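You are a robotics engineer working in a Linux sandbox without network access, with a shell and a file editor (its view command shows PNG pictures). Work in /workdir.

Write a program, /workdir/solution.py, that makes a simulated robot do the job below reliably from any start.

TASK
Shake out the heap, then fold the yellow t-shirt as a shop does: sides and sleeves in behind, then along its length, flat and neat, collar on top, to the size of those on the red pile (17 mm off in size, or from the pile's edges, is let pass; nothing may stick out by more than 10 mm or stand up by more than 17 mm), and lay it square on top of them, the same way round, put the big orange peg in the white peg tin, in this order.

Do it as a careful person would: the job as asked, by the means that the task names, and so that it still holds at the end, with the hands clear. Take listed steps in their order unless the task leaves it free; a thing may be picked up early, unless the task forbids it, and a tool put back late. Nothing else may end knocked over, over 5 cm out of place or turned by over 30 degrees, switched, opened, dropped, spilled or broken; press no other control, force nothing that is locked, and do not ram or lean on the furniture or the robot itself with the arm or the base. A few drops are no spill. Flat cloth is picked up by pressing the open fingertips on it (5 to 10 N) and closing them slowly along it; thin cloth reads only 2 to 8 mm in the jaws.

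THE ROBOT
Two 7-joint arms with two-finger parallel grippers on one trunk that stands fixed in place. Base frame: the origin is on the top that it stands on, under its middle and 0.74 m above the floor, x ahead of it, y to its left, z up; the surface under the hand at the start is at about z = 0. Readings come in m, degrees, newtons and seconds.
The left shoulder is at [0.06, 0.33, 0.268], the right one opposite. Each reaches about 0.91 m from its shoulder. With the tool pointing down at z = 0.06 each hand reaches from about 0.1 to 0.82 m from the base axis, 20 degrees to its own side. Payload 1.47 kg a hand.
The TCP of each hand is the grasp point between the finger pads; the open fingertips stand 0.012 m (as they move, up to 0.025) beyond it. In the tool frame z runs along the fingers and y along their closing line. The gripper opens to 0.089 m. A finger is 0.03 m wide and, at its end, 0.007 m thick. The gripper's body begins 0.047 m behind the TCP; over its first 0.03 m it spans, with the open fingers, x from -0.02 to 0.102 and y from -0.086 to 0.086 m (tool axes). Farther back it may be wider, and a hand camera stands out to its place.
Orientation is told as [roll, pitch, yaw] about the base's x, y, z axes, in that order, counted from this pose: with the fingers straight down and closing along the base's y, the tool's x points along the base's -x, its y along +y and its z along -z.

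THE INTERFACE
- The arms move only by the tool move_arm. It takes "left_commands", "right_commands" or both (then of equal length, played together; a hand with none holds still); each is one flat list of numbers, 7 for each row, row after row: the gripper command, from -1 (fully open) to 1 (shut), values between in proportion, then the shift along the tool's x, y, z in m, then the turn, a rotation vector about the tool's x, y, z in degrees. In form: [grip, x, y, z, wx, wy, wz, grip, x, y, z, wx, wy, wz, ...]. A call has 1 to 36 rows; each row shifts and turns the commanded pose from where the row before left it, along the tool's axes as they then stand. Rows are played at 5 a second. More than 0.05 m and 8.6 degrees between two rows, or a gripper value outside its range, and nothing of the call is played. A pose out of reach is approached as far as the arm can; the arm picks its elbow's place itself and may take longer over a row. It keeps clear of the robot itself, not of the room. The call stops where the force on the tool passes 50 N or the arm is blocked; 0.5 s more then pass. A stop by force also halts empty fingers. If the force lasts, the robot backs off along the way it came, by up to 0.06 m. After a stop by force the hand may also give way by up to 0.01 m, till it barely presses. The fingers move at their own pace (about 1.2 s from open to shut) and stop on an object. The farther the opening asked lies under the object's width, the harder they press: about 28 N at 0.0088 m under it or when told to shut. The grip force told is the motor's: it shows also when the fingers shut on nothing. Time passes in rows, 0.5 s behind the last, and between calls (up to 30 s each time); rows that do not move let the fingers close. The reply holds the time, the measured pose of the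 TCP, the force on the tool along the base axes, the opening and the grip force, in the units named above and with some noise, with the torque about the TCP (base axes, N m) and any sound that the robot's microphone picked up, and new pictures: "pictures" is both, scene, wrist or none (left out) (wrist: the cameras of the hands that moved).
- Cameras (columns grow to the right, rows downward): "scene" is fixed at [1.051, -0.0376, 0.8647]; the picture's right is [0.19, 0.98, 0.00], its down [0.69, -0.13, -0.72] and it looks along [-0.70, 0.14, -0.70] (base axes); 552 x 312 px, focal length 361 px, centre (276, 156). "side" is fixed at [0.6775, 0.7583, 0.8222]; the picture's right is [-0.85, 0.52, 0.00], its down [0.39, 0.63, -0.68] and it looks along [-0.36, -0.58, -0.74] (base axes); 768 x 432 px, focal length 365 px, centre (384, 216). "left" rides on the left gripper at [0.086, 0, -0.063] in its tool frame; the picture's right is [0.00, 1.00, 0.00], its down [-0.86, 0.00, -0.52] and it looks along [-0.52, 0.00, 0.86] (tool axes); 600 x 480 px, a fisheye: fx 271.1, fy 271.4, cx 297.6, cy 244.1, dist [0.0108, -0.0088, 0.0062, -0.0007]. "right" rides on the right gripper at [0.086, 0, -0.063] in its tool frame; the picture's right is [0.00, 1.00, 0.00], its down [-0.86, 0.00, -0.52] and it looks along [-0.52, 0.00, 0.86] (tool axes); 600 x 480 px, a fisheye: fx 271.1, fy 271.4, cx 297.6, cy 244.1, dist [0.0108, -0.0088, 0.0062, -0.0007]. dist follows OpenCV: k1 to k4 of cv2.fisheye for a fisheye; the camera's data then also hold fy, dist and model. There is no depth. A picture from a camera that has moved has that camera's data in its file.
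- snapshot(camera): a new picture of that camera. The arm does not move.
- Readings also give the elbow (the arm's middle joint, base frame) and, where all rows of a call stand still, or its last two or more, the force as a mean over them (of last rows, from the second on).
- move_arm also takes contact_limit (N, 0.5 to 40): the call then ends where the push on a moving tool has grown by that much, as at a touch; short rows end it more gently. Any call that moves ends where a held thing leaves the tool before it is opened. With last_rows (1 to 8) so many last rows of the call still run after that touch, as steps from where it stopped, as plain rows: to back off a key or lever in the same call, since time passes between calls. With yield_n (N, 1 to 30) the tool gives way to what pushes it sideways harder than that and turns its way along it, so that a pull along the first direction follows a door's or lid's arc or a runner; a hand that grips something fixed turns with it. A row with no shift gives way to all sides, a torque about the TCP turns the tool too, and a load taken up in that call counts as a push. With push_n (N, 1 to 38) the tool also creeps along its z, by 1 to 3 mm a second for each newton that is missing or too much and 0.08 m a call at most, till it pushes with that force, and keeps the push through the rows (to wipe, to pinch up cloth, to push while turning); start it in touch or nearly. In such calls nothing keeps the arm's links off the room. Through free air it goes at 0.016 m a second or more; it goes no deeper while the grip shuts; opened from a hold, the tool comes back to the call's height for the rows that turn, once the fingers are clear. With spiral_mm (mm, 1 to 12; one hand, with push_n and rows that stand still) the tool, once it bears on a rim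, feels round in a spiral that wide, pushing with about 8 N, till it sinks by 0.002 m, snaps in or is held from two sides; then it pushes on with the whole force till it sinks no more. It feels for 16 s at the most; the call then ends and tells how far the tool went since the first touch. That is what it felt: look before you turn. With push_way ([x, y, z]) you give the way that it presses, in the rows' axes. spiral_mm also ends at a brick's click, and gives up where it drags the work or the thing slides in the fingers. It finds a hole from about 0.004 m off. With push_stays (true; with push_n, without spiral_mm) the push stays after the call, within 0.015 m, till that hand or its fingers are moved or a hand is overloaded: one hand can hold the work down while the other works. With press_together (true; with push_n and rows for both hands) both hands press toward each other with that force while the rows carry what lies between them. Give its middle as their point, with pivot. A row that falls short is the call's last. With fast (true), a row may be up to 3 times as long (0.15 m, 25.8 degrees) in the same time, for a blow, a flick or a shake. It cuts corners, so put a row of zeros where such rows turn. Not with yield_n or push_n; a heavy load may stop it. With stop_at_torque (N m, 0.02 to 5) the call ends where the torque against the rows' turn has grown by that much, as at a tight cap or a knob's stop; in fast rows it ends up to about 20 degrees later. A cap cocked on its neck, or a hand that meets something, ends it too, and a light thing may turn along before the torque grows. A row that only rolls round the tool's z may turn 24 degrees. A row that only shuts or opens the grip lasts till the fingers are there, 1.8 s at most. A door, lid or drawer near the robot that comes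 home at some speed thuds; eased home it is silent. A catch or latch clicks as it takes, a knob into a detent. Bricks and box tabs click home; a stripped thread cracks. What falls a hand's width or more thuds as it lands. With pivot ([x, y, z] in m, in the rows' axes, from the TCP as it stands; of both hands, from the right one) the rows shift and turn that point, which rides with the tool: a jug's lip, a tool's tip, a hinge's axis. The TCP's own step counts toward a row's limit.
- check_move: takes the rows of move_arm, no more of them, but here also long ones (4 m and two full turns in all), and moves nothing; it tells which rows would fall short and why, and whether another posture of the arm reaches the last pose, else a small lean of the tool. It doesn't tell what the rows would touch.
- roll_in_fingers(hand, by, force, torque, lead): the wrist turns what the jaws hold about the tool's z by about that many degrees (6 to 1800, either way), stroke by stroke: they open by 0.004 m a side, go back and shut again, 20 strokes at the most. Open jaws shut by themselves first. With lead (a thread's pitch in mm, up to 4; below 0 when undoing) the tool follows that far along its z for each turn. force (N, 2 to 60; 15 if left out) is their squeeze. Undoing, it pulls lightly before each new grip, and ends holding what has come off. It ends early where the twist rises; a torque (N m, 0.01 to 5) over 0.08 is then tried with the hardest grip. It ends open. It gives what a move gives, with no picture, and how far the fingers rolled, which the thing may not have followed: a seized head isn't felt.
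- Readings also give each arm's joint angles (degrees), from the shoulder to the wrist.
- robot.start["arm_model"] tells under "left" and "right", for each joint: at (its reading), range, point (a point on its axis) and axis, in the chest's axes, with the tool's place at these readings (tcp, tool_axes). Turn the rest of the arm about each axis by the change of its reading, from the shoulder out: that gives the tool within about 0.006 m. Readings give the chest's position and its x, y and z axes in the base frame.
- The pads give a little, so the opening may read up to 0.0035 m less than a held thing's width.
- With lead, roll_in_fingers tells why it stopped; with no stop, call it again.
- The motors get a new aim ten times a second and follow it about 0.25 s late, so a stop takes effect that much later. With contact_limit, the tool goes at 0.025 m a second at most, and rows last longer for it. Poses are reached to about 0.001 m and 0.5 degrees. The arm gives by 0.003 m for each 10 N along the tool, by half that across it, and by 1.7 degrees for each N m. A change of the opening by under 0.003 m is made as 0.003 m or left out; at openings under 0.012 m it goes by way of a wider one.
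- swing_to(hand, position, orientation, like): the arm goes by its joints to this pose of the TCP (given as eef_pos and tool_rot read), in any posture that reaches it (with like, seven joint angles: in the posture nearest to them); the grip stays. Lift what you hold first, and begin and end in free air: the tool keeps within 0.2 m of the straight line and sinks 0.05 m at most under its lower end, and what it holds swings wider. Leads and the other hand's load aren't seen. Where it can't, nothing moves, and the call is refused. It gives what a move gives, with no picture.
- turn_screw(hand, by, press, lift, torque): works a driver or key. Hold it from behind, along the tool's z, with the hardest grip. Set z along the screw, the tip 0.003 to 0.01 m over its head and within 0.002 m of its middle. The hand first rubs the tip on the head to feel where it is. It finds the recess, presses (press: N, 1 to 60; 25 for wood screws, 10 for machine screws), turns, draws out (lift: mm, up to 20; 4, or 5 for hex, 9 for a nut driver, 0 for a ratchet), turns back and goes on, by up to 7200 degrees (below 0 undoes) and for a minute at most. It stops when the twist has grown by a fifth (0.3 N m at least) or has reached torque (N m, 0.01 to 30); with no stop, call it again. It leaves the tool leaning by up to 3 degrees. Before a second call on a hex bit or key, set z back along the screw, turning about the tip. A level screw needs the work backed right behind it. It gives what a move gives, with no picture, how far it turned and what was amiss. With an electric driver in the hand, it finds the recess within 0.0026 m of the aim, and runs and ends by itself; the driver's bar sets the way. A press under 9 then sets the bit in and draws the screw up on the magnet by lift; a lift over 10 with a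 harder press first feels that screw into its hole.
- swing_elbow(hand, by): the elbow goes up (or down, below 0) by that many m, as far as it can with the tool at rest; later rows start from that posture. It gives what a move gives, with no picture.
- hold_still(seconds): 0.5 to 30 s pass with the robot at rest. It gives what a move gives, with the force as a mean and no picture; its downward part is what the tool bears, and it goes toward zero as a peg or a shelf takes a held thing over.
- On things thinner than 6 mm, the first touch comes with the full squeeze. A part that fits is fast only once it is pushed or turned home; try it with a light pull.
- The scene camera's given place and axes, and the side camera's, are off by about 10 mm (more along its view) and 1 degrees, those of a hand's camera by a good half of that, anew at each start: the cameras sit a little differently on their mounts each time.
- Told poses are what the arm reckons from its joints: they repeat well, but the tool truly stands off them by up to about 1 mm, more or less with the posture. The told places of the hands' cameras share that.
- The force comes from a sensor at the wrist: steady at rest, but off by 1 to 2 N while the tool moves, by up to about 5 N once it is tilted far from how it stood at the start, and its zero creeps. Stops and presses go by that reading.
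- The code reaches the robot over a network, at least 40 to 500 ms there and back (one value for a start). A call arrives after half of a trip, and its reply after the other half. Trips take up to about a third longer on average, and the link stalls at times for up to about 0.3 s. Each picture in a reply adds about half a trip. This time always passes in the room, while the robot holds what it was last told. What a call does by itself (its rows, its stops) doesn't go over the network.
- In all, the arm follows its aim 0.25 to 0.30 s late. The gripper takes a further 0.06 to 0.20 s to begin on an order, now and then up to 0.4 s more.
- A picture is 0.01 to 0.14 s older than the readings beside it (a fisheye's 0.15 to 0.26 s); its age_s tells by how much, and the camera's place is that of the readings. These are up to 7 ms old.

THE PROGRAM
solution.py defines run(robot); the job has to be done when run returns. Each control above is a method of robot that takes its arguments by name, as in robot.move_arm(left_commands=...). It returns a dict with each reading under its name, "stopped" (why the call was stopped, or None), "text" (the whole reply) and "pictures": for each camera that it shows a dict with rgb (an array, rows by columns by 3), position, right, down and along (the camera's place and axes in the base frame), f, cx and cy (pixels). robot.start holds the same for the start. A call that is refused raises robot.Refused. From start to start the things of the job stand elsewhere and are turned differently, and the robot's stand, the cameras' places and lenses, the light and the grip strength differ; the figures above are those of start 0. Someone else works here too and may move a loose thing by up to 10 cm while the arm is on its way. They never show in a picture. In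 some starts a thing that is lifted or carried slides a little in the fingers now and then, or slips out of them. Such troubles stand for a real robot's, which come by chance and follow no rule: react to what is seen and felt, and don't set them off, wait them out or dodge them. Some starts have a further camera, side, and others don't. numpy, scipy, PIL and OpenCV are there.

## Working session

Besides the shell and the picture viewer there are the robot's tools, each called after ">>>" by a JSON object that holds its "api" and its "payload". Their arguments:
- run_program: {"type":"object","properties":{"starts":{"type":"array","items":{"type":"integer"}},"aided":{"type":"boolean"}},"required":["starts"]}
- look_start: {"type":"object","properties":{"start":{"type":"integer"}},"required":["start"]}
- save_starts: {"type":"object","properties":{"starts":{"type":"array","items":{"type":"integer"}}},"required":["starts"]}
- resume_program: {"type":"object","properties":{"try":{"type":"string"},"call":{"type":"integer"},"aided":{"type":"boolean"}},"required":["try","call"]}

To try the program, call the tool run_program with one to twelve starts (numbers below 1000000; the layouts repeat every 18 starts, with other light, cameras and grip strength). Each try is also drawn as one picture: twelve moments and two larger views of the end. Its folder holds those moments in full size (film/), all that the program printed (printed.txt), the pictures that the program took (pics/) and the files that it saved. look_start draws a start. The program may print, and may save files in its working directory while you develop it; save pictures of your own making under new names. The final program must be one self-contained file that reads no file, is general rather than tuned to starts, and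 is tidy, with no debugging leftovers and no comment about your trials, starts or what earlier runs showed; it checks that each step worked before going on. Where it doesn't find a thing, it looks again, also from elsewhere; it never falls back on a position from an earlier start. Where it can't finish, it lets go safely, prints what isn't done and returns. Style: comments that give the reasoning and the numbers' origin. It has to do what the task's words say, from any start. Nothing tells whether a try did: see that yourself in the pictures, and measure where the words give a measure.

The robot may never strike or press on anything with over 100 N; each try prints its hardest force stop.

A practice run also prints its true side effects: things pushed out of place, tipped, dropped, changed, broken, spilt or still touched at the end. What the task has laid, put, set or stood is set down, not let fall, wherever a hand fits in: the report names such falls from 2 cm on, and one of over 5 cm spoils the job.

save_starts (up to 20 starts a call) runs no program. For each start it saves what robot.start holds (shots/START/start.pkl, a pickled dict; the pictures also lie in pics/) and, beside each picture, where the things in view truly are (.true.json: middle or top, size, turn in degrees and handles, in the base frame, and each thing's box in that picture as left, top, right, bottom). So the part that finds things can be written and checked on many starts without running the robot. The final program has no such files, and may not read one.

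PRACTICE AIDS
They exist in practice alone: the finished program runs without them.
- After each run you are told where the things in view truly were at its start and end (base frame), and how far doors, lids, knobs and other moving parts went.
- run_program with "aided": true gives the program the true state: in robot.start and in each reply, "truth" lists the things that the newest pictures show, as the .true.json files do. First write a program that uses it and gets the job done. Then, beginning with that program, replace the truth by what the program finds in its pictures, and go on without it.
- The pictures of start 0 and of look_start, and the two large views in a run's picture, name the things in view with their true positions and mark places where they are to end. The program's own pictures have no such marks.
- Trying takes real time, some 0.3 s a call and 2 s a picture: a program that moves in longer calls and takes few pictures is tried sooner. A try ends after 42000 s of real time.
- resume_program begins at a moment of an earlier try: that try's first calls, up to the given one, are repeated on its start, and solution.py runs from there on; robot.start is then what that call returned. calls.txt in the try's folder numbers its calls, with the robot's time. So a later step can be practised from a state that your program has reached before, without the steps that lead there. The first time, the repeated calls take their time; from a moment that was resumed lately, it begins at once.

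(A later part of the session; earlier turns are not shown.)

```bash
cd /workdir; cat src/p3_job.py
```

```text
# ---------------------------------------------------------------------------------------------------------
# The job.
# ---------------------------------------------------------------------------------------------------------

LEFTWARD = np.array([0.0, 1.0, 0.0])
PAIR = column(SIDES) * LEFTWARD  # from a point midway between the hands to the left one and to the right one
FOLD_LEAN = 30
END_LEAN = 15
SLEEVE_DRAG = 0.10
SLEEVE_INSIDE = 0.024
SLEEVE_ENDS = (0.012, 0.02)
HEM_PINCH = 0.045
COLLAR_PINCH = (0.064, 0.03)
CARRY_PINCH = (0.064, 0.028)
CARRY_LEAN = 0
ROUNDS = 16
SIDE_HEIGHTS = (-0.001, 0.0015)
COLLAR_HEIGHTS = (0.0005, 0.003)
FOLD_HEIGHTS = (-0.001, 0.006)


class Job:
    def __init__(self, robot):
        self.arms = Arms(robot)
        self.mount = {hand: np.zeros(6) for hand in BOTH}
        self.table = None
        self.lane = 0.0  # the y of the free strip of table on which the shirt is worked
        self.roomy_side = 1
        self.last_seen = {}

    # ----- looking -----

    def look(self, move):
        """Plays a move and takes a picture with each of its hands; two still rows let the pictures catch up."""
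        pictures = move.wait(2).play(pictures="wrist", rows_a_call=30)["pictures"]
        return [View(pictures.get(hand) or self.arms.call("snapshot", camera=hand)["pictures"][hand],
                     self.arms.opening(hand), self.mount[hand]) for hand in move.hands]

    def survey(self):
        """Turns both cameras round above the table, to calibrate them and to see where things are."""
        # Yaw, lean toward the camera's side, and place of the left hand; the right one mirrors it.
        tour = ((140, 10, (0.36, 0.28, 0.275)), (90, 20, (0.36, 0.29, 0.275)), (0, 20, (0.33, 0.28, 0.275)),
                (-80, 10, (0.36, 0.28, 0.215)), (45, 15, (0.41, 0.20, 0.18)))
        views = []
        for yaw, lean, place in tour:
            places, yaws = np.array(place) * [[1, 1, 1], [1, -1, 1]], SIDES * yaw
            if not views:
                for k in (1, 0):
                    self.arms.swing(BOTH[k], places[k], yaws[k], lean * heading(yaws[k]))
            views.append(self.look(self.arms.move(*BOTH).to(places, yaws, lean * heading(yaws), OPEN)))
        self.take_stock(views)

    def take_stock(self, pairs):
        views = []
        for hand, own in zip(BOTH, zip(*pairs)):
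            self.mount[hand] = camera_mount(own, [0.38, 0.22 * SIDE[hand]])
            views += [View(view.picture, view.opening, self.mount[hand]) for view in own]
        self.table = Table(views)
        grid = Grid([0.4, 0.0], np.array([0.4, 0.9]), 0.002)
        for name, colour, z in (("shirt", yellow, 0.02), ("pile", red, PILE_TOP)):
            for outline in self.table.patches(views, grid, z, colour, 0.008, share=0.6)[:1]:
                self.last_seen[name] = outline.centre
        peg, tin = find_peg(views, grid, self.table), find_tin(views, grid, self.table)
        others = [o.points for o in self.table.patches(views, grid, 0.02, neither_shirt_nor_table, 0.002, 0.7, -0.01)]
        if peg is not None:
            self.last_seen["peg"] = peg[0]
            others.append(peg[0] + 0.02 * PAIR)
        if tin is not None:
            self.last_seen["tin"] = tin
            others.append(tin + TIN_RADIUS * PAIR)
        # The shirt needs 0.24 m to either side. Both hands reach best in the middle, so the lane keeps near it.
        taken = np.concatenate(others + [self.table.corners])
        taken = taken[(taken[:, 0] > 0.15)][:, 1]
        lanes = np.arange(-0.2, 0.2, 0.005)
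        room = np.abs(taken - lanes[:, None]).min(axis=1)
        self.lane = lanes[np.argmax(np.minimum(room, 0.245) - 0.1 * np.abs(lanes))]
        self.roomy_side = -np.sign(min(taken - self.lane, key=abs))

    def alone(self, hand, room=0.33):
        """A move for one hand, after the other has gone out of the way."""
        other = BOTH[hand == "left"]
        side = SIDE[other]
        aside = np.array([0.36, side * max(side * self.lane + room, 0.3), 0.26])
        move = self.arms.move(other)
        if np.linalg.norm(move.tip - aside) > 0.03:
            move.to(aside, 90 * side, 0 * UP, OPEN).play()
        return self.arms.move(hand)

    def views_of(self, spot):
        """Two views from above a spot: by both hands over the lane, else one after the other by the nearer hand."""
        spot = np.array([np.clip(spot[0], 0.24, self.table.far_edge - 0.17), spot[1], 0.26])
        if abs(spot[1] - self.lane) < 0.13 and not self.holding():
            views = self.look(self.arms.move(*BOTH).to(spot + 0.11 * PAIR, 90 * SIDES, 0 * UP, OPEN))
        else:
            hand = (self.holding() or [BOTH[int(spot[1] < self.lane)]])[0]
            gap = None if self.holding() else OPEN
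            outward = SIDE[hand] * LEFTWARD
            move = self.alone(hand)
            # The camera looks 31 degrees inward from the fingers, so this lean has it look nearly straight down.
            views = (self.look(move.to(spot - 0.02 * outward, 90 * SIDE[hand], 22 * outward, gap))
                     + self.look(move.to(spot - 0.09 * outward + [0.03, 0, -0.04], lean=30 * outward)))
        for hand in BOTH:
            self.arms.raise_elbow(hand)
        return views

    def search(self, name, find):
        """Finds a thing where it was last seen, or else anywhere on the table, and measures it from right above.

        `find` takes the views and a map round their spot, and gives the thing's place and its measures, or None.
        """
        sweep = [np.array([x, y, 0.0]) for y in (0.5, 0.25, 0.0, -0.25, -0.5) for x in (0.3, 0.5)]
        for spot in [self.last_seen.get(name, sweep[4])] + sweep:
            for _ in range(3):
                found = find(self.views_of(spot), Grid(spot, np.array([0.36, 0.42]), 0.0015))
                if found is None:
                    break
                self.last_seen[name] = found[0]
                if np.linalg.norm(flat(found[0] - spot)) < 0.13:
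                    return found[1]
                spot = found[0]
        raise Setback(f"the {name} is not in sight")

    def find_patch(self, name, colour, z):
        def find(views, grid):
            found = self.table.patches(views, grid, z, colour, 0.008, beyond=-0.004 if colour is yellow else 0.01)
            return (found[0].centre, found[0]) if found else None
        return self.search(name, find)

    def find_shirt(self, z=0.004):
        return self.find_patch("shirt", yellow, z)

    # ----- handling -----

    def yaw_for(self, hand, place, closing, liked):
        """A yaw at which the fingers close about along `closing`, with the camera short of the table's far edge."""
        exact = wrap(azimuth(closing) + 90, 180) + np.array([-180, 0, 180])
        yaws = within_turn(hand, place, exact)
        too_far = (place[0] + 0.12 * heading(yaws)[:, 0] > self.table.far_edge) & (abs(place[1] - self.lane) > 0.24)
        return yaws[np.argmin(np.abs(yaws - exact) + 0.1 * np.abs(yaws - liked) + 100 * too_far)]

    def take(self, move, edges, inward, liked, rows_a_call=ROWS_A_CALL, **options):
        """Pinches the edges, lifts them a little and makes sure that they came along."""
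        edges, inward = np.broadcast_arrays(np.atleast_2d(edges), inward)
        yaws = [self.yaw_for(*one) for one in zip(move.hands, edges, inward, np.resize(liked, len(edges)))]
        move.pinch(edges, inward, yaws, **options).by(UP * 0.006).play(rows_a_call=rows_a_call)
        return move.check_hold()

    def holding(self):
        gap = self.arms.gap
        return [hand for hand in BOTH if gap[hand] < 0.02 and self.arms.opening(hand) > 1.3 * gap[hand] + 0.001]

    def let_go(self):
        """Sets down what is held, opens and lifts the hands; whatever part of that fails, the rest is still done."""
        with contextlib.suppress(Setback):
            if self.holding():
                move = self.arms.move(*self.holding())
                if move.tip[:, 2].max() > 0.07:
                    shift = flat(np.array([0.38, self.lane, 0]) - move.tip.mean(axis=0))
                    move.by(shift + UP * max(0, 0.15 - move.tip[:, 2].min())).to(flat(move.tip) + UP * 0.07).play()
                    move.to(flat(move.tip) + UP * 0.003).play(contact_limit=4)
        for hand in BOTH:
            with contextlib.suppress(Setback):
                move = self.arms.move(hand)
                move.by(UP * 0.003, gap=max(self.arms.gap[hand], 0.035)).wait()
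                move.to(flat(move.tip) + UP * max(move.tip[0, 2], 0.18)).play()

    # ----- shaking out -----

    def pull_taut(self, move, x, z, most):
        """Lifts what both hands hold and parts them till it pulls; returns half of the span that just holds it."""
        half = np.linalg.norm(move.tip[0] - move.tip[1]) / 2
        middle = np.array([x, self.lane, z])
        if half < most - 0.012:
            move.to(middle + (half - 0.003) * PAIR).play()
            move.to(middle + most * PAIR, step=0.005).play(contact_limit=2)
            # The stop comes a quarter of a second late, which is 6 mm for each hand.
            half = np.linalg.norm(move.check_hold().tip[0] - move.tip[1]) / 2 - 0.006
        move.to(middle + half * PAIR)
        return half

    def shake(self, outline, way):
        """Lifts the shirt by one corner, shakes it, and lays it across the lane with its lowest part at the left."""
        corner, inward = outline.farthest_corner(way)
        move = self.take(self.alone("left", room=0.52), corner, inward, 0, rows_a_call=7, inside=0.035, above=0.15)
        start = self.lane + 0.2
        move.by([-0.03, 0, 0.24]).to([0.42, self.lane + 0.08, 0.53], 0).play(rows_a_call=5)
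        for _ in range(2):
            move.by([0, -0.04, -0.07], step=0.09).wait().by([0, 0.04, 0.07], step=0.09).wait().play(fast=True)
        move.check_hold().to([0.41, start, 0.52]).wait(2).to([0.41, start - 0.03, 0.42])
        move.to([0.40, start - 0.25, 0.195]).to([0.39, start - 0.41, 0.012])
        move.release(-LEFTWARD).play(rows_a_call=8)
        self.last_seen["shirt"] = np.array([0.4, self.lane, 0])

    def lay_by_ends(self, outline, left, right):
        """Stretches the shirt between two corners and drags it onto the table, so the rest trails behind them."""
        ends = [outline.farthest_corner(heading(angle)) for angle in (left, right)]
        move = self.take(self.arms.move(*BOTH), *map(np.array, zip(*ends)), 0, inside=0.03)
        move.by(UP * 0.03).to(flat(move.tip) + UP * 0.15, 0)
        half = self.pull_taut(move, 0.48, 0.34, 0.23)
        far = min(0.64, self.table.far_edge + 0.01)
        # The lowest edge hangs 0.31 m down. It has to land while it travels, or it rolls under.
        for x, z in ((far, 0.335), (far - 0.07, 0.28), (0.33, 0.07), (0.27, 0.025)):
            move.to(np.array([x, self.lane, z]) + half * PAIR)
        move.wait().release(PAIR).play()
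        self.last_seen["shirt"] = np.array([0.4, self.lane, 0])

    def lay_by_hem(self, corners, inward):
        """Hangs the shirt by its hem, so that the collar falls open, and lays it down with the collar nearest."""
        edges = corners - 0.018 * column(SIDES) * unit(corners[0] - corners[1])
        move = self.take(self.arms.move(*BOTH), edges, inward, 90 * SIDES)
        hang = SHIRT_LENGTH - 0.02
        collar = min(0.625, self.table.far_edge - 0.012) - SHIRT_LENGTH
        half = np.linalg.norm(edges[0] - edges[1]) / 2
        move.to(np.array([0.40, self.lane, 0.19]) + half * PAIR, 90 * SIDES)
        half = self.pull_taut(move, 0.28, hang + 0.04, HEM_WIDTH / 2 - 0.005)
        # Touching down 3 cm too near has the whole shirt dragged by that much, which draws it smooth.
        move.to(np.array([collar - 0.035, self.lane, hang + 0.04]) + half * PAIR).wait(2)
        for x, z in ((collar - 0.025, hang), (collar + hang - 0.075, 0.04)):
            move.to(np.array([x, self.lane, z]) + half * PAIR)
        move.to(np.array([collar + hang, self.lane, 0.006]) + half * PAIR, step=0.03)
        move.wait().release(heading(0)).play()
        self.last_seen["shirt"] = np.array([collar + 0.2, self.lane, 0])

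    def spread(self):
        """Shakes the shirt out till it lies flat on its front, collar nearest; returns its frame and outline."""
        by_hem = shakes = 0
        lays = 2
        for _ in range(ROUNDS):
            try:
                outline = self.find_shirt()
                hem = lays and find_hem(outline)
                shirt = hem and find_flat_shirt(outline, hem)
                if shirt and by_hem and abs(azimuth(shirt.down)) < 20:
                    return shirt, outline
                if hem and by_hem < 3:
                    by_hem += 1
                    self.lay_by_hem(*hem)
                elif lays == 0:
                    lays = 1
                    self.lay_by_ends(outline, 75 if shakes % 2 else 105, -90)
                elif lays == 1 and np.ptp(outline.points[:, 0]) > 0.21:
                    # It lies spread between a sleeve and the hem; the other sleeve is the far corner at the left.
                    lays = 2
                    self.lay_by_ends(outline, 40, -110)
                else:
                    self.shake(outline, heading(-110 if abs(outline.centre[1] - self.lane) < 0.2 else -72))
                    by_hem, lays, shakes = 0, 0, shakes + 1
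            except Setback as setback:
                print(f"Trying again, since {setback}.")
                self.let_go()
        raise Setback("the shirt would not lie flat")

    def find_flat(self):
        outline = self.find_shirt()
        hem = find_hem(outline)
        shirt = hem and find_flat_shirt(outline, hem)
        if not shirt:
            raise Setback("the shirt no longer lies flat")
        return shirt, outline

    def sleeve(self, shirt, outline, side):
        u, v = shirt.measures(outline.points)
        return outline.points[np.argmax(np.where((v > 0.09) & (v < 0.17), side * u - 0.2 * v, -1))]

    def seam(self, shirt, outline, side, at):
        u, v = shirt.measures(outline.points)
        return shirt.place(side * np.max(side * u[np.abs(v - at) < 0.008]), at)

    def free_sleeves(self, shirt, outline):
        """Drags the shirt to one side and back: the sleeve that trails rolls out from under itself."""
        for side in (int(self.roomy_side), -int(self.roomy_side)):
            # Pulled by a sleeve, the shirt creeps toward its collar; pulling a little the other way offsets that.
            outward = side * LEFTWARD
            move = self.take(self.alone(BOTH[side < 0]), self.sleeve(shirt, outline, side), -outward, 0,
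                             heights=SIDE_HEIGHTS)
            move.by((outward + heading(0) / 4) * SLEEVE_DRAG + UP * 0.004, step=0.02).release(outward).play()
            self.last_seen["shirt"] = outline.centre + outward * SLEEVE_DRAG * 0.8
            shirt, outline = self.find_flat()
        return shirt, outline

    # ----- folding -----

    def fold_side(self, shirt, outline, side, line):
        """Folds one side and its sleeve onto the back, so that the fold's outer edge comes to lie at u = line."""
        u, v = shirt.measures(outline.points)
        at = np.max(v[np.abs(side * u - 0.12) < 0.01]) - HEM_PINCH
        # The hand of that side takes the sleeve; the other one reaches past it to the side seam.
        edges = np.array([self.sleeve(shirt, outline, side), self.seam(shirt, outline, side, at)])[::side]
        ready = edges + UP * 0.14
        ready[int(side > 0), 1] = self.lane - side * 0.08
        move = self.take(self.arms.move(*BOTH).to(ready, 0, 0 * UP), edges, -side * shirt.across, 0,
                         inside=SLEEVE_INSIDE, heights=SIDE_HEIGHTS)
        # The bend takes up 8 mm more cloth than a sharp crease would.
        u, v = shirt.measures(move.tip)
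        line = line - side * 0.03 * (v - 0.11)
        heights = column([SLEEVE_ENDS[side < 0], 0.012][::side])
        move.fold_over(shirt.place(2 * line + side * 0.008 - u, v) + UP * heights, FOLD_LEAN)
        move.release(-side * shirt.across).play()

    def fold_sides(self, shirt, outline, width):
        self.fold_side(shirt, outline, 1, width / 2)
        outline = self.find_shirt(0.006)
        u, v = shirt.measures(outline.points)
        first = np.median(u[(u > 0) & (v > 0.06) & (v < 0.2)])
        self.fold_side(shirt, outline, -1, first - width)
        outline = self.find_shirt(0.006)
        u, v = shirt.measures(outline.points)
        body = (v > 0.06) & (v < 0.34)
        slope, middle = np.mean([np.polyfit(v[body & (side * u > 0)], u[body & (side * u > 0)], 1) for side in SIDES], axis=0)
        return Frame(shirt.place(middle, v.min()), shirt.down + slope * shirt.across), outline

    def take_shoulders(self, strip, outline):
        u, v = strip.measures(outline.points)
        across = COLLAR_PINCH[0] * SIDES
        edges = strip.place(across, np.array([np.min(v[np.abs(u - a) < 0.005]) for a in across]))
        return self.take(self.arms.move(*BOTH), edges, strip.down, 90 * SIDES, inside=COLLAR_PINCH[1], heights=COLLAR_HEIGHTS)

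    def fold_length(self, strip, outline, length):
        """Folds the collar end over onto the hem end, which turns the collar's face up."""
        move = self.take_shoulders(strip, outline)
        u, v = strip.measures(move.tip)
        move.fold_over(strip.place(u, 2 * length + 0.025 - v) + UP * 0.016, END_LEAN)
        move.release(strip.down, 0.035).play()
        self.last_seen["shirt"] = strip.place(0, 1.5 * length)
        return Packet(self.find_shirt(0.012), -strip.down)

    # ----- stacking -----

    def find_pile(self):
        return Packet(self.find_patch("pile", red, PILE_TOP - 0.005))

    def push(self, pile, lengthwise, along, aside=0.0, turn=0.0):
        """Pushes the pile like a cart, low down and with the two open fingers against one of its sides.

        They stand 0.096 m apart, which steers it while it goes no more than 14 degrees askew, on bends of 0.3 m.
        """
        way, other, half = ((pile.down, pile.across, PILE_SIZE[1] / 2) if lengthwise else
                            (pile.across, pile.down, PILE_SIZE[0] / 2))
        way, along = way * np.sign(along), abs(along)
        aside = np.clip(aside, -along / 4, along / 4) * np.sign(np.cross(way, other)[2])
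        turn = np.clip(turn, -np.degrees(along / 0.3), np.degrees(along / 0.3))
        # Leaning keeps the fingers off the shirts above the lowest one; their tapered ends are 0.01 m wide.
        back, low = half + 0.005, UP * (0.008 - tip_rise(OPEN))
        ready = pile.origin - way * (back + 0.032)
        arm = azimuth(ready - SHOULDER["left"])
        yaw = arm + wrap(azimuth(-way) - arm)
        move = self.alone("left")
        move.to(ready + UP * 0.12, yaw, 15 * way, OPEN).to(ready + UP * 0.085).play()
        self.arms.raise_elbow("left")
        if move.to(ready + low).play(contact_limit=6)["stopped"]:
            move.by(UP * 0.1).play()
            return pile.origin
        centre, rows = pile.origin, int(np.ceil(along / 0.02))
        move.to(centre - way * back + low, step=0.016)
        for k in np.arange(1, rows + 1) / rows:
            course = heading(azimuth(way) + turn * (k - 0.5 / rows))
            centre = centre + (course * along + np.cross(UP, course) * aside) / rows
            ahead = heading(azimuth(way) + turn * k)
            move.to(centre - ahead * back + low, yaw + turn * k, 15 * ahead)
        move.wait().by(-ahead * 0.02).by(UP * 0.12).play()
        return centre

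    def move_pile(self, name, find, goal, tolerance):
        """Pushes the pile to a place and a direction, with a new look by `find` after each push.

        Lengthwise pushes are made at the outer end of the way, and only where the arm's foot leaves room behind.
        """
        for _ in range(6):
            pile = find()
            turn = wrap(azimuth(goal.down) - azimuth(pile.down))
            u, v = Frame(pile.origin, pile.down + goal.down).measures(goal.origin)
            room = np.linalg.norm(flat(pile.place(0, -0.15 * np.sign(v)) - SHOULDER["left"])) > 0.18
            if abs(v) > tolerance and room and (abs(u) < tolerance or goal.origin[1] < pile.origin[1] - 0.1):
                self.last_seen[name] = self.push(pile, True, v)
            elif abs(u) > tolerance:
                self.last_seen[name] = self.push(pile, False, u, v, turn)
            else:
                break
        if np.linalg.norm(pile.origin - goal.origin) > tolerance + 0.03:
            raise Setback("the pile does not go where it is pushed")

    def stack(self, packet, pile):
        """Hangs the packet by its fold and lays it on the pile, collar first."""
        edges = packet.frame.place(-CARRY_PINCH[0] * SIDES, np.full(2, packet.length))
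        move = self.take(self.arms.move(*BOTH), edges, -packet.frame.down, 90 * SIDES, inside=CARRY_PINCH[1],
                         heights=FOLD_HEIGHTS)
        u, v = packet.frame.measures(move.tip)
        hang, start = v.mean(), flat(move.tip)
        for back, z in ((0.03, 0.06), (0.13, hang - 0.02), (0.14, hang + PILE_TOP + 0.04)):
            move.to(start - packet.frame.down * back + UP * z, lean=0 * UP)
        collar = pile.frame.place(u, 0 * u + (pile.length - packet.length) / 2) + UP * PILE_TOP
        down = pile.frame.down
        yaws = move.yaw + wrap(azimuth(down) - azimuth(packet.frame.down))
        yaws = [within_turn(*one) for one in zip(move.hands, collar + down * hang, yaws)]
        move.to(collar - down * 0.025 + UP * (hang + 0.04), yaws)
        move.wait(2).play()
        move.check_hold().to(collar - down * 0.02 + UP * hang)
        move.to(collar + down * (hang - 0.07) + UP * 0.05, lean=-down * CARRY_LEAN / 2, step=0.03)
        move.to(collar + down * hang + UP * 0.014, lean=-down * CARRY_LEAN, step=0.02)
        move.wait().release(down, 0.035).play()
        self.last_seen["shirt"] = pile.centre
        return Packet(self.find_shirt(PILE_TOP + 0.012), down)

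    def pat(self, packet, floor):
        move = self.alone("left")
        for v in (0.04, 0.11, 0.18):
            spot = packet.frame.place(0, v) + UP * floor
            move.to(spot + UP * 0.07, self.yaw_for("left", spot, packet.frame.down, 90), 0 * UP, 0.03).to(spot + UP * 0.035).play()
            move.to(spot + UP * 0.004).play(contact_limit=3)
            move.by(UP * 0.05)
        return Packet(self.find_shirt(floor + 0.012), packet.frame.down)

    # ----- the peg -----

    def find_peg(self):
        def find(views, grid):
            peg = find_peg(views, grid, self.table)
            return peg and (peg[0], peg)
        return self.search("peg", find)

    def find_tin(self):
        def find(views, grid):
            tin = find_tin(views, grid, self.table)
            return None if tin is None else (tin, tin)
        return self.search("tin", find)

    def take_peg(self):
        """Takes the peg across its middle, after a last look from close by."""
        peg, axis = self.find_peg()
        hand = BOTH[int(peg[1] < self.lane)]
        move = self.alone(hand)
        yaw = self.yaw_for(hand, peg, np.cross(axis, UP), 0)
        found = find_peg(self.look(move.to(peg + UP * 0.11, yaw, 0 * UP, 0.045)), Grid(peg, 0.2, 0.001), self.table)
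        if found is None:
            raise Setback("the peg is no longer there")
        peg, axis = found
        yaw = self.yaw_for(hand, peg, np.cross(axis, UP), yaw)
        move.to(peg + UP * 0.11, yaw).to(peg + UP * 0.035).play()
        if move.to(peg + UP * 0.003).play(contact_limit=4)["stopped"] and move.tip[0, 2] > 0.008:
            raise Setback("a finger came down on something")
        move.to(gap=0.008).wait().by(UP * 0.12).play()
        if not self.holding():
            raise Setback("the peg is not in the hand")

    def put_peg_away(self):
        self.take_peg()
        # The peg has 8 mm to spare at each end; if one meets the rim, it sits off centre in the fingers.
        for offset in (0, 0.008, -0.008, 0.016, -0.016):
            tin = self.find_tin()
            if not self.holding():
                raise Setback("the peg slipped out")
            # With the camera toward the empty lane, the gripper's body is clear of the things round the tin.
            move = self.arms.move(*self.holding())
            aim = tin + offset * LEFTWARD
            move.to(aim + UP * 0.15, -90 * np.sign(tin[1] - self.lane), 0 * UP).to(aim + UP * 0.075).play()
            move.to(aim + UP * 0.004).play(contact_limit=4)
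            if move.tip[0, 2] < 0.02:
                break
            move.by(UP * 0.1).play()
        else:
            raise Setback("the peg does not go into the tin")
        move.to(gap=0.026).wait().by(UP * 0.15).play()
        views, grid = self.views_of(tin), Grid(tin, 0.15, 0.0015)
        tin = find_tin(views, grid, self.table)
        if tin is None or not any(np.linalg.norm(patch.centre - tin) < 0.025 for patch in
                                  self.table.patches(views, grid, PEG_HEIGHT, orange, 0.0002, share=0.4)):
            raise Setback("the peg is not in the tin")


def run(robot):
    job = Job(robot)
    job.survey()
    job.put_peg_away()
```

```bash
cd /workdir; cat src/dev.py; echo ------; cat exp/e020.py; echo ------; cat exp/e019.py; echo -----; cat tools/build.sh; ls tools
```

```text
# ===== development only =====
import sys, os, re, time, contextlib, traceback, pickle
np.set_printoptions(precision=3, suppress=True, linewidth=220)
_m = re.search(r'start(\d+)', os.getcwd()); START = int(_m.group(1)) if _m else -1
SCENE = set()
_call = Arms.call; _N = [0]; _TRUTH = {}; _K = [0]
def call(self, control, **k):
    t = time.time(); c = self.reading.get('clock', 0); _N[0] += 1
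    names = [f.name for f in traceback.extract_stack() if f.name not in ('call', 'play', 'look', '<module>', 'run', 'main', 'w')]; who = names[-2:]
    if k.get('pictures') == 'none' and set(names) & SCENE: k['pictures'] = 'both'
    L = _call(self, control, **k); R = self.reading
    print('#%d %s %s t=%.1f (+%.1f) real %.0f' % (_N[0], control[:5], '/'.join(who), R['clock'], R['clock'] - c, time.time() - t), L['stopped'] or '')
    for h in BOTH:
        if h + '_commands' in k or k.get('hand') == h:
            p = self.pose(h); print('     ', h[0], p[:3], 'yaw %.0f lean' % p[3], p[4:6].round(), 'F', R[h + '_ft_force'], 'o', R[h + '_opening'], 'q', np.round(R[h + '_joint angles']).astype(int).tolist())
    for l in L['text'].split('\n'):
        if not re.match(r'(clock|left_|right_|chest|(left|right) joints allow)', l) and l.strip(): print('      >', l[:300])
    T = L.get('truth', []) if k.get('pictures', 'none') != 'none' else []
    if isinstance(T, dict): T = T.get('things', T)
    for t in T:
        if t['name'] == 'yellow t-shirt': print('      Y corners', t['corners'], 'own', t['own_corners'], 'neck', t['neck'], 'top', t['top_z'], 'open', t['lies_open']); break
    return L
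Arms.call = call
def keep(tag, views, grid, z, outline=None):
    _K[0] += 1
    pickle.dump(dict(tag=tag, n=_N[0], z=z, views=[(dict(v.picture, rgb=cv2.imencode('.jpg', v.picture['rgb'], [1, 96])[1]), v.opening, v.at, v.axes) for v in views],
                     centre=grid.corner - grid.cell * np.array(grid.shape) / 2, outline=None if outline is None else outline.points), open('k%02d_%s.pkl' % (_K[0], tag), 'wb'))
_patches = Table.patches
def patches(self, views, grid, z, colour, *a, **k):
    r = _patches(self, views, grid, z, colour, *a, **k)
    if len(views) <= 4:
        who = [f.name for f in traceback.extract_stack() if f.name in dir(Job) and f.name not in ('search', 'find_patch', 'find_shirt')]
        keep(who[-1] if who else 'x', views, grid, z, r[0] if r else None); print('   KEEP', _K[0], who[-1:], r and (r[0].centre[:2], round(r[0].area, 4)))
    return r
Table.patches = patches
_pk = Packet.__init__
def pk(self, *a, **k):
    _pk(self, *a, **k); print('   PACKET', self.centre[:2], 'collar az %.1f  %.3f x %.3f out %.3f' % (azimuth(-self.frame.down), self.width, self.length, self.sticks_out))
Packet.__init__ = pk
_ts = Job.take_stock
def ts(self, pairs):
    _ts(self, pairs); print('   STOCK lane %.3f xe %.3f' % (self.lane, self.table.far_edge), self.last_seen); pickle.dump((self.table.corners, self.mount, self.lane), open('stock.pkl', 'wb'))
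Job.take_stock = ts
main = run
def run(robot):
    t0 = time.time()
    with open('log.txt', 'w', buffering=1) as f, contextlib.redirect_stdout(f):
        try: main(robot)
        except Exception: traceback.print_exc(file=f); print(traceback.format_exc()[-200:], file=sys.stderr)
    print('real', int(time.time() - t0), 'calls', _N[0])
------
SCENE = {'stack'}
#     inside  sleeve ends   lean end  collar heights   carry pinch    lean
V = {0: (.024, (.012, .02), 30, 15, (.0005, .003), (.064, .028), 0), 1: (.016, (.012, .02), 30, 15, (.0005, .003), (.064, .02), 0),
     2: (.024, (.016, .026), 30, 30, (.0005, .004), (.064, .04), 0), 3: (.016, (.012, .02), 45, 30, (.0005, .002), (.075, .028), 20),
     4: (.024, (.012, .02), 45, 15, (.001, .003), (.075, .02), 20), 7: (.016, (.016, .026), 30, 0, (.0005, .003), (.064, .04), 20),
     17: (.024, (.012, .02), 15, 15, (.0005, .003), (.064, .028), 20), 10: (.024, (.012, .02), 30, 15, (.001, .003), (.064, .028), 0),
     13: (.024, (.012, .02), 30, 15, (.0005, .003), (.064, .028), 0), 5: (.016, (.012, .02), 30, 15, (.0005, .004), (.064, .02), 0),
     9: (.024, (.016, .026), 45, 30, (.0005, .002), (.075, .028), 0), 16: (.016, (.012, .02), 15, 15, (.0005, .003), (.064, .035), 0)}
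SLEEVE_INSIDE, SLEEVE_ENDS, FOLD_LEAN, END_LEAN, COLLAR_HEIGHTS, CARRY_PINCH, CARRY_LEAN = V[START % 18]; ROUNDS = 9
def say(tag, p): print('%s %.3f x %.3f out %.3f' % (tag, p.width, p.length, p.sticks_out), file=sys.stderr)
def loose_flat(j, sh):
    o = j.find_shirt(); hem = find_hem(o); s = hem and find_flat_shirt(o, hem)
    if not s:
        print('not flat', file=sys.stderr); u, v = sh.measures(o.points); body = (v > 0.25) & (v < 0.36)
        mid = (np.median(u[body & (u > u.mean())]) + np.median(u[body & (u < u.mean())])) / 2
        s = o.fit(SHOULDERS, Frame(sh.place(mid, v.min()), sh.down))[0]
    return s, o
def stereo(j, tag, spot, z):
    move = j.alone('left'); spot = flat(spot) + UP * (0.2 + z)
    views = j.look(move.to(spot - [0.03, 0.04, 0], 90, 25 * LEFTWARD, OPEN)) + j.look(move.by([0.06, 0, 0]))
    keep('st_' + tag, views, Grid(spot, 0.2, 0.001), z)
def rest(j, sh, o, pile):
    last = [sh]
    def ff():
        s, o = loose_flat(j, last[0]); last[0] = s; return s, o
    j.find_flat = ff; sh, o = j.free_sleeves(sh, o)
    strip, o = j.fold_sides(sh, o, pile.width + 0.01); stereo(j, 'strip', strip.place(0, 0.2), 0.01)
    p = j.fold_length(strip, o, pile.length + 0.01); say('folded', p); stereo(j, 'packet', p.centre, 0.02)
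    pile = j.find_pile(); home = pile.pose; far = home.origin[1] > 0.42
    if far:
        j.move_pile('pile', lambda: j.find_pile().pose, Frame([min(0.36, j.table.far_edge - 0.25), max(0.25, j.lane + 0.215)], heading(180)), 0.03); pile = j.find_pile()
    p = j.stack(p, pile); say('stacked', p); print(np.round(pile.frame.measures(p.frame.origin), 3), np.round(wrap(azimuth(p.frame.down) - azimuth(pile.frame.down)), 1), file=sys.stderr)
    stereo(j, 'stack', p.centre, 0.06)
    p = j.pat(p, PILE_TOP); say('patted', p); stereo(j, 'pat', p.centre, 0.06)
    if far:
        u, v = p.frame.measures(pile.centre)
        def find():
            f = Packet(j.find_shirt(PILE_TOP + 0.012), heading(180)).frame; return Frame(f.place(u, v), f.down)
        j.move_pile('shirt', find, home, 0.008)
def main(robot):
    j = Job(robot); j.survey(); pile = j.find_pile()
    try:
        sh, o = j.spread(); print('FLAT', sh.origin, azimuth(sh.down)); rest(j, sh, o, pile)
    except Setback as e:
        print('SETBACK', e, file=sys.stderr); traceback.print_exc(file=sys.stdout); j.let_go()
    j.put_peg_away(); print('peg ok', file=sys.stderr)
------
def truth(j):
    T = j.arms.call('snapshot', camera='left').get('truth', [])
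    if isinstance(T, dict): T = T.get('things', T)
    return ' / '.join('%.3f %.3f %.0f' % (*t['centre'][:2], t['yaw'] + 90) for t in T if 'red' in t['name'])
def main(robot):
    j = Job(robot); a = j.arms
    if START in (5, 8, 9):
        for k in (1, 0): a.swing(BOTH[k], np.array([0.36, 0.28 * SIDES[k], 0.275]), 90 * SIDES[k], 0 * UP)
        def trial(tag, lane, edges, inward, yaw, H, inside):
            out = []
            for h in H:
                a.move(*BOTH).to(np.array([0.41, lane, 0.26]) + 0.11 * PAIR, 90 * SIDES, 0 * UP, OPEN).play()
                for hand in BOTH: a.raise_elbow(hand)
                m = a.move(*BOTH).to(edges + UP * 0.14, yaw)
                try: m.pinch(edges, inward, yaw, inside=inside, heights=h).play(); out.append('%g:%s' % (h[0] * 1000, [round(a.reading[x + '_ft_force'][2]) for x in BOTH]))
                except Setback as e: out.append('%g:%s' % (h[0] * 1000, str(e)[11:24])); a.move(*BOTH).by(UP * 0.1).play(); break
                a.move(*BOTH).by(UP * 0.1).play()
            print(tag, lane, *out, file=sys.stderr)
        hs = (0.001, 0.0005, 0, -0.0005, -0.001, -0.002)
        for lane in (0, -0.14):
            if START == 5:
                for yaw in (90, 70):
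                    trial('collar%d' % yaw, lane, np.array([0.21, lane, 0]) + 0.066 * PAIR, heading((yaw - 90) * SIDES), yaw * SIDES, [(h, h + 0.0025) for h in hs], 0.03)
            if START == 8:
                trial('fold', lane, np.array([0.41, lane, 0]) + 0.066 * PAIR, heading(0 * SIDES), 90 * SIDES, [(h, h + 0.0065) for h in hs], 0.028)
                trial('level', lane, np.array([0.21, lane, 0]) + 0.066 * PAIR, heading(0 * SIDES), 90 * SIDES, [(h, h) for h in hs], 0.03)
            if START == 9:
                trial('sideL', lane, np.array([[0.25, lane + 0.2, 0], [0.45, lane + 0.1, 0]]), heading(-90 + 0 * SIDES), 0 * SIDES, [(h, h + 0.0025) for h in hs[2:]], 0.024)
                trial('sideR', lane + 0.13, np.array([[0.55, lane + 0.13 - 0.16, 0], [0.33, lane + 0.13 - 0.23, 0]]), heading(90 + 0 * SIDES), 0 * SIDES, [(h, h + 0.0025) for h in hs[2:]], 0.024)
        return
    j.survey()
    def find():
        p = j.find_pile(); print('%.3f %.3f %.1f' % (*p.centre[:2], azimuth(-p.frame.down)), '|', truth(j), file=sys.stderr); return Frame(p.centre, p.frame.down)
    home = find()
    j.move_pile(find, Frame([0.36, max(0.25, j.lane + 0.215)], heading(180)), 0.025)
    j.move_pile(find, home, 0.006)
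-----
#!/bin/sh
# build.sh [dev suffix]: job.py from the parts; solution.py = job.py (+ dev suffix)
cd /workdir; cat src/p1_motion.py src/p2_vision.py src/p3_job.py > job.py
if [ -n "$1" ]; then cat job.py src/dev.py $1 > solution.py; fi
build.sh
data.py
geo.py
hm.py
hs.py
kv.py
layouts.py
mock.py
mock2.py
mock3.py
mock4.py
montage.py
stage.py
tv.py
```

```bash
cd /workdir; cat tools/kv.py; cat tools/hs.py; cat tools/hm.py; cat tools/mock4.py; ls runs | tail -14; ls runs/020_start4 | head -60; ls runs/020_start4/pics | tail; tail -30 runs/020_start4/log.txt
```

```text
"""kv.py out.png run_glob [tags] : maps of the kept views, one row per run"""
import sys,glob,pickle,re,os; sys.path.insert(0,'/workdir'); sys.path.insert(0,'/workdir/tools')
import numpy as np, cv2
from job import *
from montage import montage
np.set_printoptions(precision=3,suppress=True,linewidth=200)
def load(f):
    d=pickle.load(open(f,'rb')); V=[]
    for pic,o,at,axes in d['views']:
        v=View(dict(pic,rgb=cv2.imdecode(pic['rgb'],1)),o,np.zeros(6)); v.at,v.axes=at,axes; V.append(v)
    d['V']=V; return d
def table(run):
    t=Table.__new__(Table); t.corners=pickle.load(open(run+'/stock.pkl','rb'))[0]; t.far_edge=np.sort(t.corners[:,0])[2]; return t
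def fused(V,g,z):
    acc=0;w=0
    for v in V:
        rgb,seen=v.onto(g,z); d=np.linalg.norm(g.points(z)-v.at,axis=-1); ww=(seen*(0.2/d)**24+1e-20*0)[...,None]; acc=acc+rgb*ww; w=w+ww
    return np.ascontiguousarray((acc/np.maximum(w,1e-30)).astype(np.uint8)[...,::-1])
def draw(f,half=(0.24,0.29),cell=0.0018,edge=True,centre=None,view=None):
    d=load(f); c=d['centre'] if d['outline'] is None else (d['outline'].min(0)+d['outline'].max(0))/2
    g=Grid(c if centre is None else centre,np.array(half),cell); im=fused(d['V'] if view is None else d['V'][view:view+1],g,d['z'])
    if edge and d['outline'] is not None: cv2.polylines(im,[g.pixels(d['outline']).round().astype(np.int32)],True,(255,0,0),1)
    return im,g,d
def files(run,pat=''): return [f for f in sorted(glob.glob(run+'/k*.pkl')) if re.search(pat,os.path.basename(f))]
def runs(b,S=None): return sorted(glob.glob(f'/workdir/runs/{b}_start*'),key=lambda r:int(r.split('start')[1])) if S is None else [f'/workdir/runs/{b}_start{s}' for s in S]
def sheet(out,R,pat,cols=None,**k):
    rows=[[(draw(f,**k)[0],r.split('start')[1]+' '+os.path.basename(f)[1:-4]) for f in files(r,pat)] for r in R]
    if cols: it=sum(rows,[])
    else:
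        cols=max(map(len,rows)); z=np.zeros_like(max(rows,key=len)[0][0]); it=sum([r+[(z,'')]*(cols-len(r)) for r in rows],[])
    montage([i[0] for i in it],'/workdir/view/'+out,cols,1.0,[i[1] for i in it])
def outline_of(f,z=None):
    d=load(f); g=Grid(d['centre'],np.array([.36,.42]),.0015); z=z or d['z']
    seen=sum(v.onto(g,z)[1] for v in d['V'])>0
    m=agreement(d['V'],g,z,yellow)>.85
    idx=ndimage.distance_transform_edt(~seen,return_distances=False,return_indices=True); m=m[tuple(idx)]
    m&=g.points(0)[...,0]<table(os.path.dirname(f)).far_edge-.004
    return outlines(morph(morph(m,cv2.MORPH_CLOSE,2),cv2.MORPH_OPEN,2),g,.008)[0]
"""hs.py batch tags starts : pictures and height maps of the stereo looks"""
from hm import *
b=sys.argv[1]; tags=sys.argv[2].split(','); S=list(map(int,sys.argv[3:])) or None; ims=[];L=[]
for r in runs(b,S):
    for t in tags:
        F=files(r,'st_'+t)
        if not F: continue
        fl=0 if t in('strip','packet') else .042
        im,c,h,q=show(F[-1],fl,half=(0.225,0.19) if t=='strip' else (0.15,0.127),cell=0.0015 if t=='strip' else .001)
        m=morph(yellow(*hsv(im[...,::-1].copy())),cv2.MORPH_ERODE,12)&(q>.3); hh=ndimage.median_filter(h,7)[m]-fl
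        n=int(load(F[-1])['n']); top=[l for l in open(r+'/log.txt').read().split('#%d '%(n+1))[0].split('\n') if 'Y corners' in l]
        top=float(top[-1].split('top')[1].split()[0])-fl if top else 0
        ims+=[im,c]; L+=[r.split('start')[1]+' '+t,'med %.0f p99 %.0f true %.0f'%(np.median(hh)*1e3,np.percentile(hh,99)*1e3,top*1e3)]
montage(ims,'/workdir/view/a.png',6,1.0,L)
from kv import *
def heights(V, g, zs, win=4):
    cost=[]
    for z in zs:
        M=[]
        for v in V:
            rgb,seen=v.onto(g,z); a=np.log(rgb.astype(np.float32).sum(-1)+30); a=cv2.GaussianBlur(a,(0,0),0.7)-cv2.GaussianBlur(a,(0,0),4); M.append(a)
        b=lambda x:cv2.GaussianBlur(x,(0,0),win)
        cost.append(b(M[0]*M[1])/np.sqrt(b(M[0]**2)*b(M[1]**2)+1e-9))
    C=np.array(cost); C=ndimage.gaussian_filter(C,(0.7,2,2))
    return zs[C.argmax(0)],C.max(0)
def show(f,floor=0,half=(0.15,0.13),cell=0.0008,centre=None):
    im,g,d=draw(f,half=half,cell=cell,edge=False,centre=centre); h,q=heights(d['V'],g,floor+np.arange(-0.002,0.06,0.001))
    c=cv2.applyColorMap(np.clip((h-floor)/0.05*255,0,255).astype(np.uint8),cv2.COLORMAP_TURBO); c[q<0.2]=0
    return im,c,h,q
if __name__=='__main__':
    ims=[]
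    for f,fl in ((files(runs('017',[17])[0],'fold_length')[0],0),(files(runs('017',[17])[0],'_stack')[0],0.042),(files(runs('017',[17])[0],'_pat')[0],0.042)):
        im,c,h,q=show(f,fl,half=(0.15,0.14)); ims+=[im,c]
    for s in (2,3,9):
        f=files(runs('017',[s])[0],'fold_sides')[-1]; im,c,h,q=show(f,0,half=(0.225,0.21),cell=0.0012); ims+=[im,c]
    montage(ims,'/workdir/view/a.png',4,1.0,['']*len(ims))
"""kinematic mock of the mirrored pipeline for an exp file"""
import sys,io,contextlib,types,traceback; sys.path.insert(0,'/workdir/tools'); sys.path.insert(0,'/workdir')
from mock import *
Mock.hold_still=lambda s,seconds:s.out(1); Mock.swing_elbow=lambda s,hand,by:s.out(2)
for n in map(int,sys.argv[2:]):
    G_={'START':n}; exec(open('/workdir/job.py').read()+'\nimport sys,traceback\n'+open('/workdir/exp/dry.py').read().split('def attempt')[0].replace('.385','.42')+open(sys.argv[1]).read(),G_); J=types.SimpleNamespace(**G_)
    T=lay(n%18); heap=np.array(T['yellow t-shirt']['centre']); peg=np.array(T['big orange peg']['centre']); P=T['folded red t-shirt']
    m=Mock(n); j=J.Job(m)
    for k,h in enumerate(J.BOTH): j.arms.swing(h,np.array([0.36,0.28*J.SIDES[k],0.275]),140*J.SIDES[k],10*J.heading(140*J.SIDES[k]))
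    j.table=types.SimpleNamespace(far_edge=round((heap[0]+0.12-0.03)/0.05)*0.05+0.03); j.lane=np.clip(0,peg[1]+0.265,P['centre'][1]-0.36)
    J.Job.look=lambda j,m:(m.wait(2).play(),[])[1]
    def find_pile(j):
        j.views_of(np.array(P['centre'])); d=-J.heading(P['yaw']+90); return J.Packet(J.poly(J.Frame(np.array(P['centre'])-d*0.11,d),J.PACK))
    J.Job.find_pile=find_pile; pile=j.find_pile(); G_['keep']=lambda *a:0; _p=J.Job.push
    def push(j,pile,l,along,aside=0,turn=0):
        c=_p(j,pile,l,along,aside,turn); P['centre']=c; P['yaw']+=turn; return c
    J.Job.push=push
    sh=J.Frame([min(0.625,j.table.far_edge-0.012)-0.42,j.lane,0],J.heading(0)); k=[0]
    def find_shirt(z=0):
        c=j.last_seen.get('shirt',np.array([0.4,j.lane,0])); j.views_of(c); who=sys._getframe(1).f_code.co_name
        if who in('loose_flat','find_flat'): return J.poly(J.Frame([sh.origin[0],c[1],0],sh.down),J.FULL)
        if who=='fold_sides' and not k[0]:
            k[0]=1; o=J.poly(J.Frame([sh.origin[0],c[1],0],sh.down),J.FULL); o.points[:,1]=np.minimum(o.points[:,1],c[1]+0.093); return o
        if who=='fold_sides': return J.poly(J.Frame([sh.origin[0],c[1],0],sh.down),J.STRIP)
        d=-sh.down if who=='fold_length' else -J.heading(P['yaw']+90); return J.poly(J.Frame(c-d*0.11,d),J.PACK)
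    j.find_shirt=find_shirt; j.views_of(sh.place(0,0.2)); print('==',n,'lane %.2f'%j.lane,file=sys.stderr)
    with contextlib.redirect_stdout(io.StringIO()):
        j.shake(J.poly(J.Frame(heap-[0.05,0,0],J.heading(0)),[(0,0),(.08,0),(.08,.1)]),J.heading(-72)); j.views_of(sh.place(0,0.2))
        j.lay_by_ends(J.poly(J.Frame([0.4,j.lane-0.22,0],J.heading(90)),[(0,0),(.05,0),(.05,.44)]),105,-90); j.views_of(sh.place(0,0.2))
        j.lay_by_hem(np.array([[0.58,j.lane+.16,0],[0.58,j.lane-.16,0]]),J.heading(180)); j.views_of(sh.place(0,0.2))
        J.rest(j,sh,J.poly(sh,J.FULL),pile)
    print('   clock',round(m.st['clock']),'calls',m.n,file=sys.stderr)
019_start8
019_start9
020_start0
020_start1
020_start10
020_start13
020_start16
020_start17
020_start2
020_start3
020_start4
020_start5
020_start7
020_start9
calls.txt
film
film.png
k01_find_pile.pkl
k02_spread.pkl
k03_spread.pkl
k04_spread.pkl
k05_spread.pkl
k06_spread.pkl
k07_free_sleeves.pkl
k08_free_sleeves.pkl
k09_fold_sides.pkl
k10_fold_sides.pkl
k11_st_strip.pkl
k12_fold_length.pkl
k13_st_packet.pkl
k14_find_pile.pkl
k15_find_pile.pkl
k16_find_pile.pkl
k17_find_pile.pkl
k18_find_pile.pkl
k19_stack.pkl
k20_st_stack.pkl
k21_pat.pkl
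k22_st_pat.pkl
k23_move_pile.pkl
k24_move_pile.pkl
k25_move_pile.pkl
k26_move_pile.pkl
k27_move_pile.pkl
k28_move_pile.pkl
k29_find_peg.pkl
k30_find_peg.pkl
log.txt
pics
printed.txt
solution.py
stock.pkl
212_right.json
212_right.png
217_right.json
217_right.png
218_right.json
218_right.png
223_right.json
223_right.png
225_right.json
225_right.png
      r [ 0.42  -0.334  0.26 ] yaw -90 lean [  0. -22.] F [0.0, 0.0, -0.1] o 0.0156 q [5, -20, 8, 130, -19, 76, 108]
      Y corners [[0.345, 0.395, 0.024], [0.428, 0.589, 0.024], [0.21, 0.646, 0.053], [0.188, 0.465, 0.053]] own [[0.389, 0.547, 0.049], [0.316, 0.399, 0.018], [0.282, 0.441, 0.054], [0.342, 0.521, 0.047]] neck [0.418, 0.545, 0.035] top 0.087 open 0.33
#179 move_ search/views_of t=470.1 (+2.4) real 13 
      r [ 0.45  -0.265  0.221] yaw -90 lean [ -0. -30.] F [0.3, -0.2, 0.2] o 0.0156 q [8, -6, 18, 122, -26, 78, 124]
      Y corners [[0.345, 0.395, 0.024], [0.428, 0.589, 0.024], [0.21, 0.646, 0.053], [0.188, 0.465, 0.053]] own [[0.389, 0.547, 0.049], [0.316, 0.399, 0.018], [0.282, 0.441, 0.054], [0.342, 0.521, 0.047]] neck [0.418, 0.545, 0.035] top 0.087 open 0.33
#180 move_ _run_code/put_peg_away t=473.5 (+3.4) real 15 
      r [ 0.433 -0.313  0.182] yaw 8 lean [ -0. -13.] F [0.4, -0.1, 0.5] o 0.0156 q [11, -15, 0, 137, -15, 62, 10]
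#181 move_ _run_code/put_peg_away t=477.4 (+3.9) real 16 
      r [ 0.419 -0.353  0.075] yaw 90 lean [ 0. -0.] F [0.3, 0.0, 0.3] o 0.0156 q [22, -9, -26, 150, -7, 39, -88]
#182 move_ _run_code/put_peg_away t=481.2 (+3.8) real 16 stopped in row 2 (right hand): the force on the tool changed by as much as was asked; the commanded pose now lies on the row's line, as far along as the tool got
      r [ 0.42  -0.354  0.006] yaw 90 lean [ 0. -0.] F [0.4, -0.2, 0.6] o 0.0156 q [23, 4, -26, 152, 4, 24, -96]
      > stopped in row 2 (right hand): the force on the tool changed by as much as was asked; the commanded pose now lies on the row's line, as far along as the tool got
#183 move_ _run_code/put_peg_away t=483.5 (+2.3) real 9 
      r [ 0.421 -0.355  0.156] yaw 90 lean [0. 0.] F [0.4, -0.1, 0.0] o 0.0256 q [20, -19, -23, 143, -9, 55, -86]
#184 move_ put_peg_away/views_of t=489.2 (+5.7) real 15 
      r [ 0.421 -0.334  0.26 ] yaw -90 lean [ -0. -22.] F [0.3, -0.1, 0.1] o 0.0883 q [-7, -21, 18, 130, -16, 75, 104]
      Y corners [[0.345, 0.395, 0.024], [0.428, 0.589, 0.024], [0.21, 0.646, 0.053], [0.188, 0.465, 0.053]] own [[0.389, 0.547, 0.049], [0.316, 0.399, 0.018], [0.282, 0.441, 0.054], [0.342, 0.521, 0.047]] neck [0.418, 0.545, 0.035] top 0.087 open 0.33
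#185 move_ put_peg_away/views_of t=490.9 (+1.7) real 5 
      r [ 0.45  -0.264  0.22 ] yaw -90 lean [ -0. -30.] F [0.3, 0.0, 0.1] o 0.0883 q [-4, -6, 30, 122, -25, 78, 124]
      Y corners [[0.345, 0.395, 0.024], [0.428, 0.589, 0.024], [0.21, 0.646, 0.053], [0.188, 0.465, 0.053]] own [[0.389, 0.547, 0.049], [0.316, 0.399, 0.018], [0.282, 0.441, 0.054], [0.342, 0.521, 0.047]] neck [0.418, 0.545, 0.035] top 0.087 open 0.33
Traceback (most recent call last):
  File "solution.py", line 1166, in run
    try: main(robot)
         ~~~~^^^^^^^
  File "solution.py", line 1214, in main
    j.put_peg_away(); print('peg ok', file=sys.stderr)
    ~~~~~~~~~~~~~~^^
  File "solution.py", line 1110, in put_peg_away
    raise Setback("the peg is not in the tin")
<run_path>.Setback: the peg is not in the tin
```

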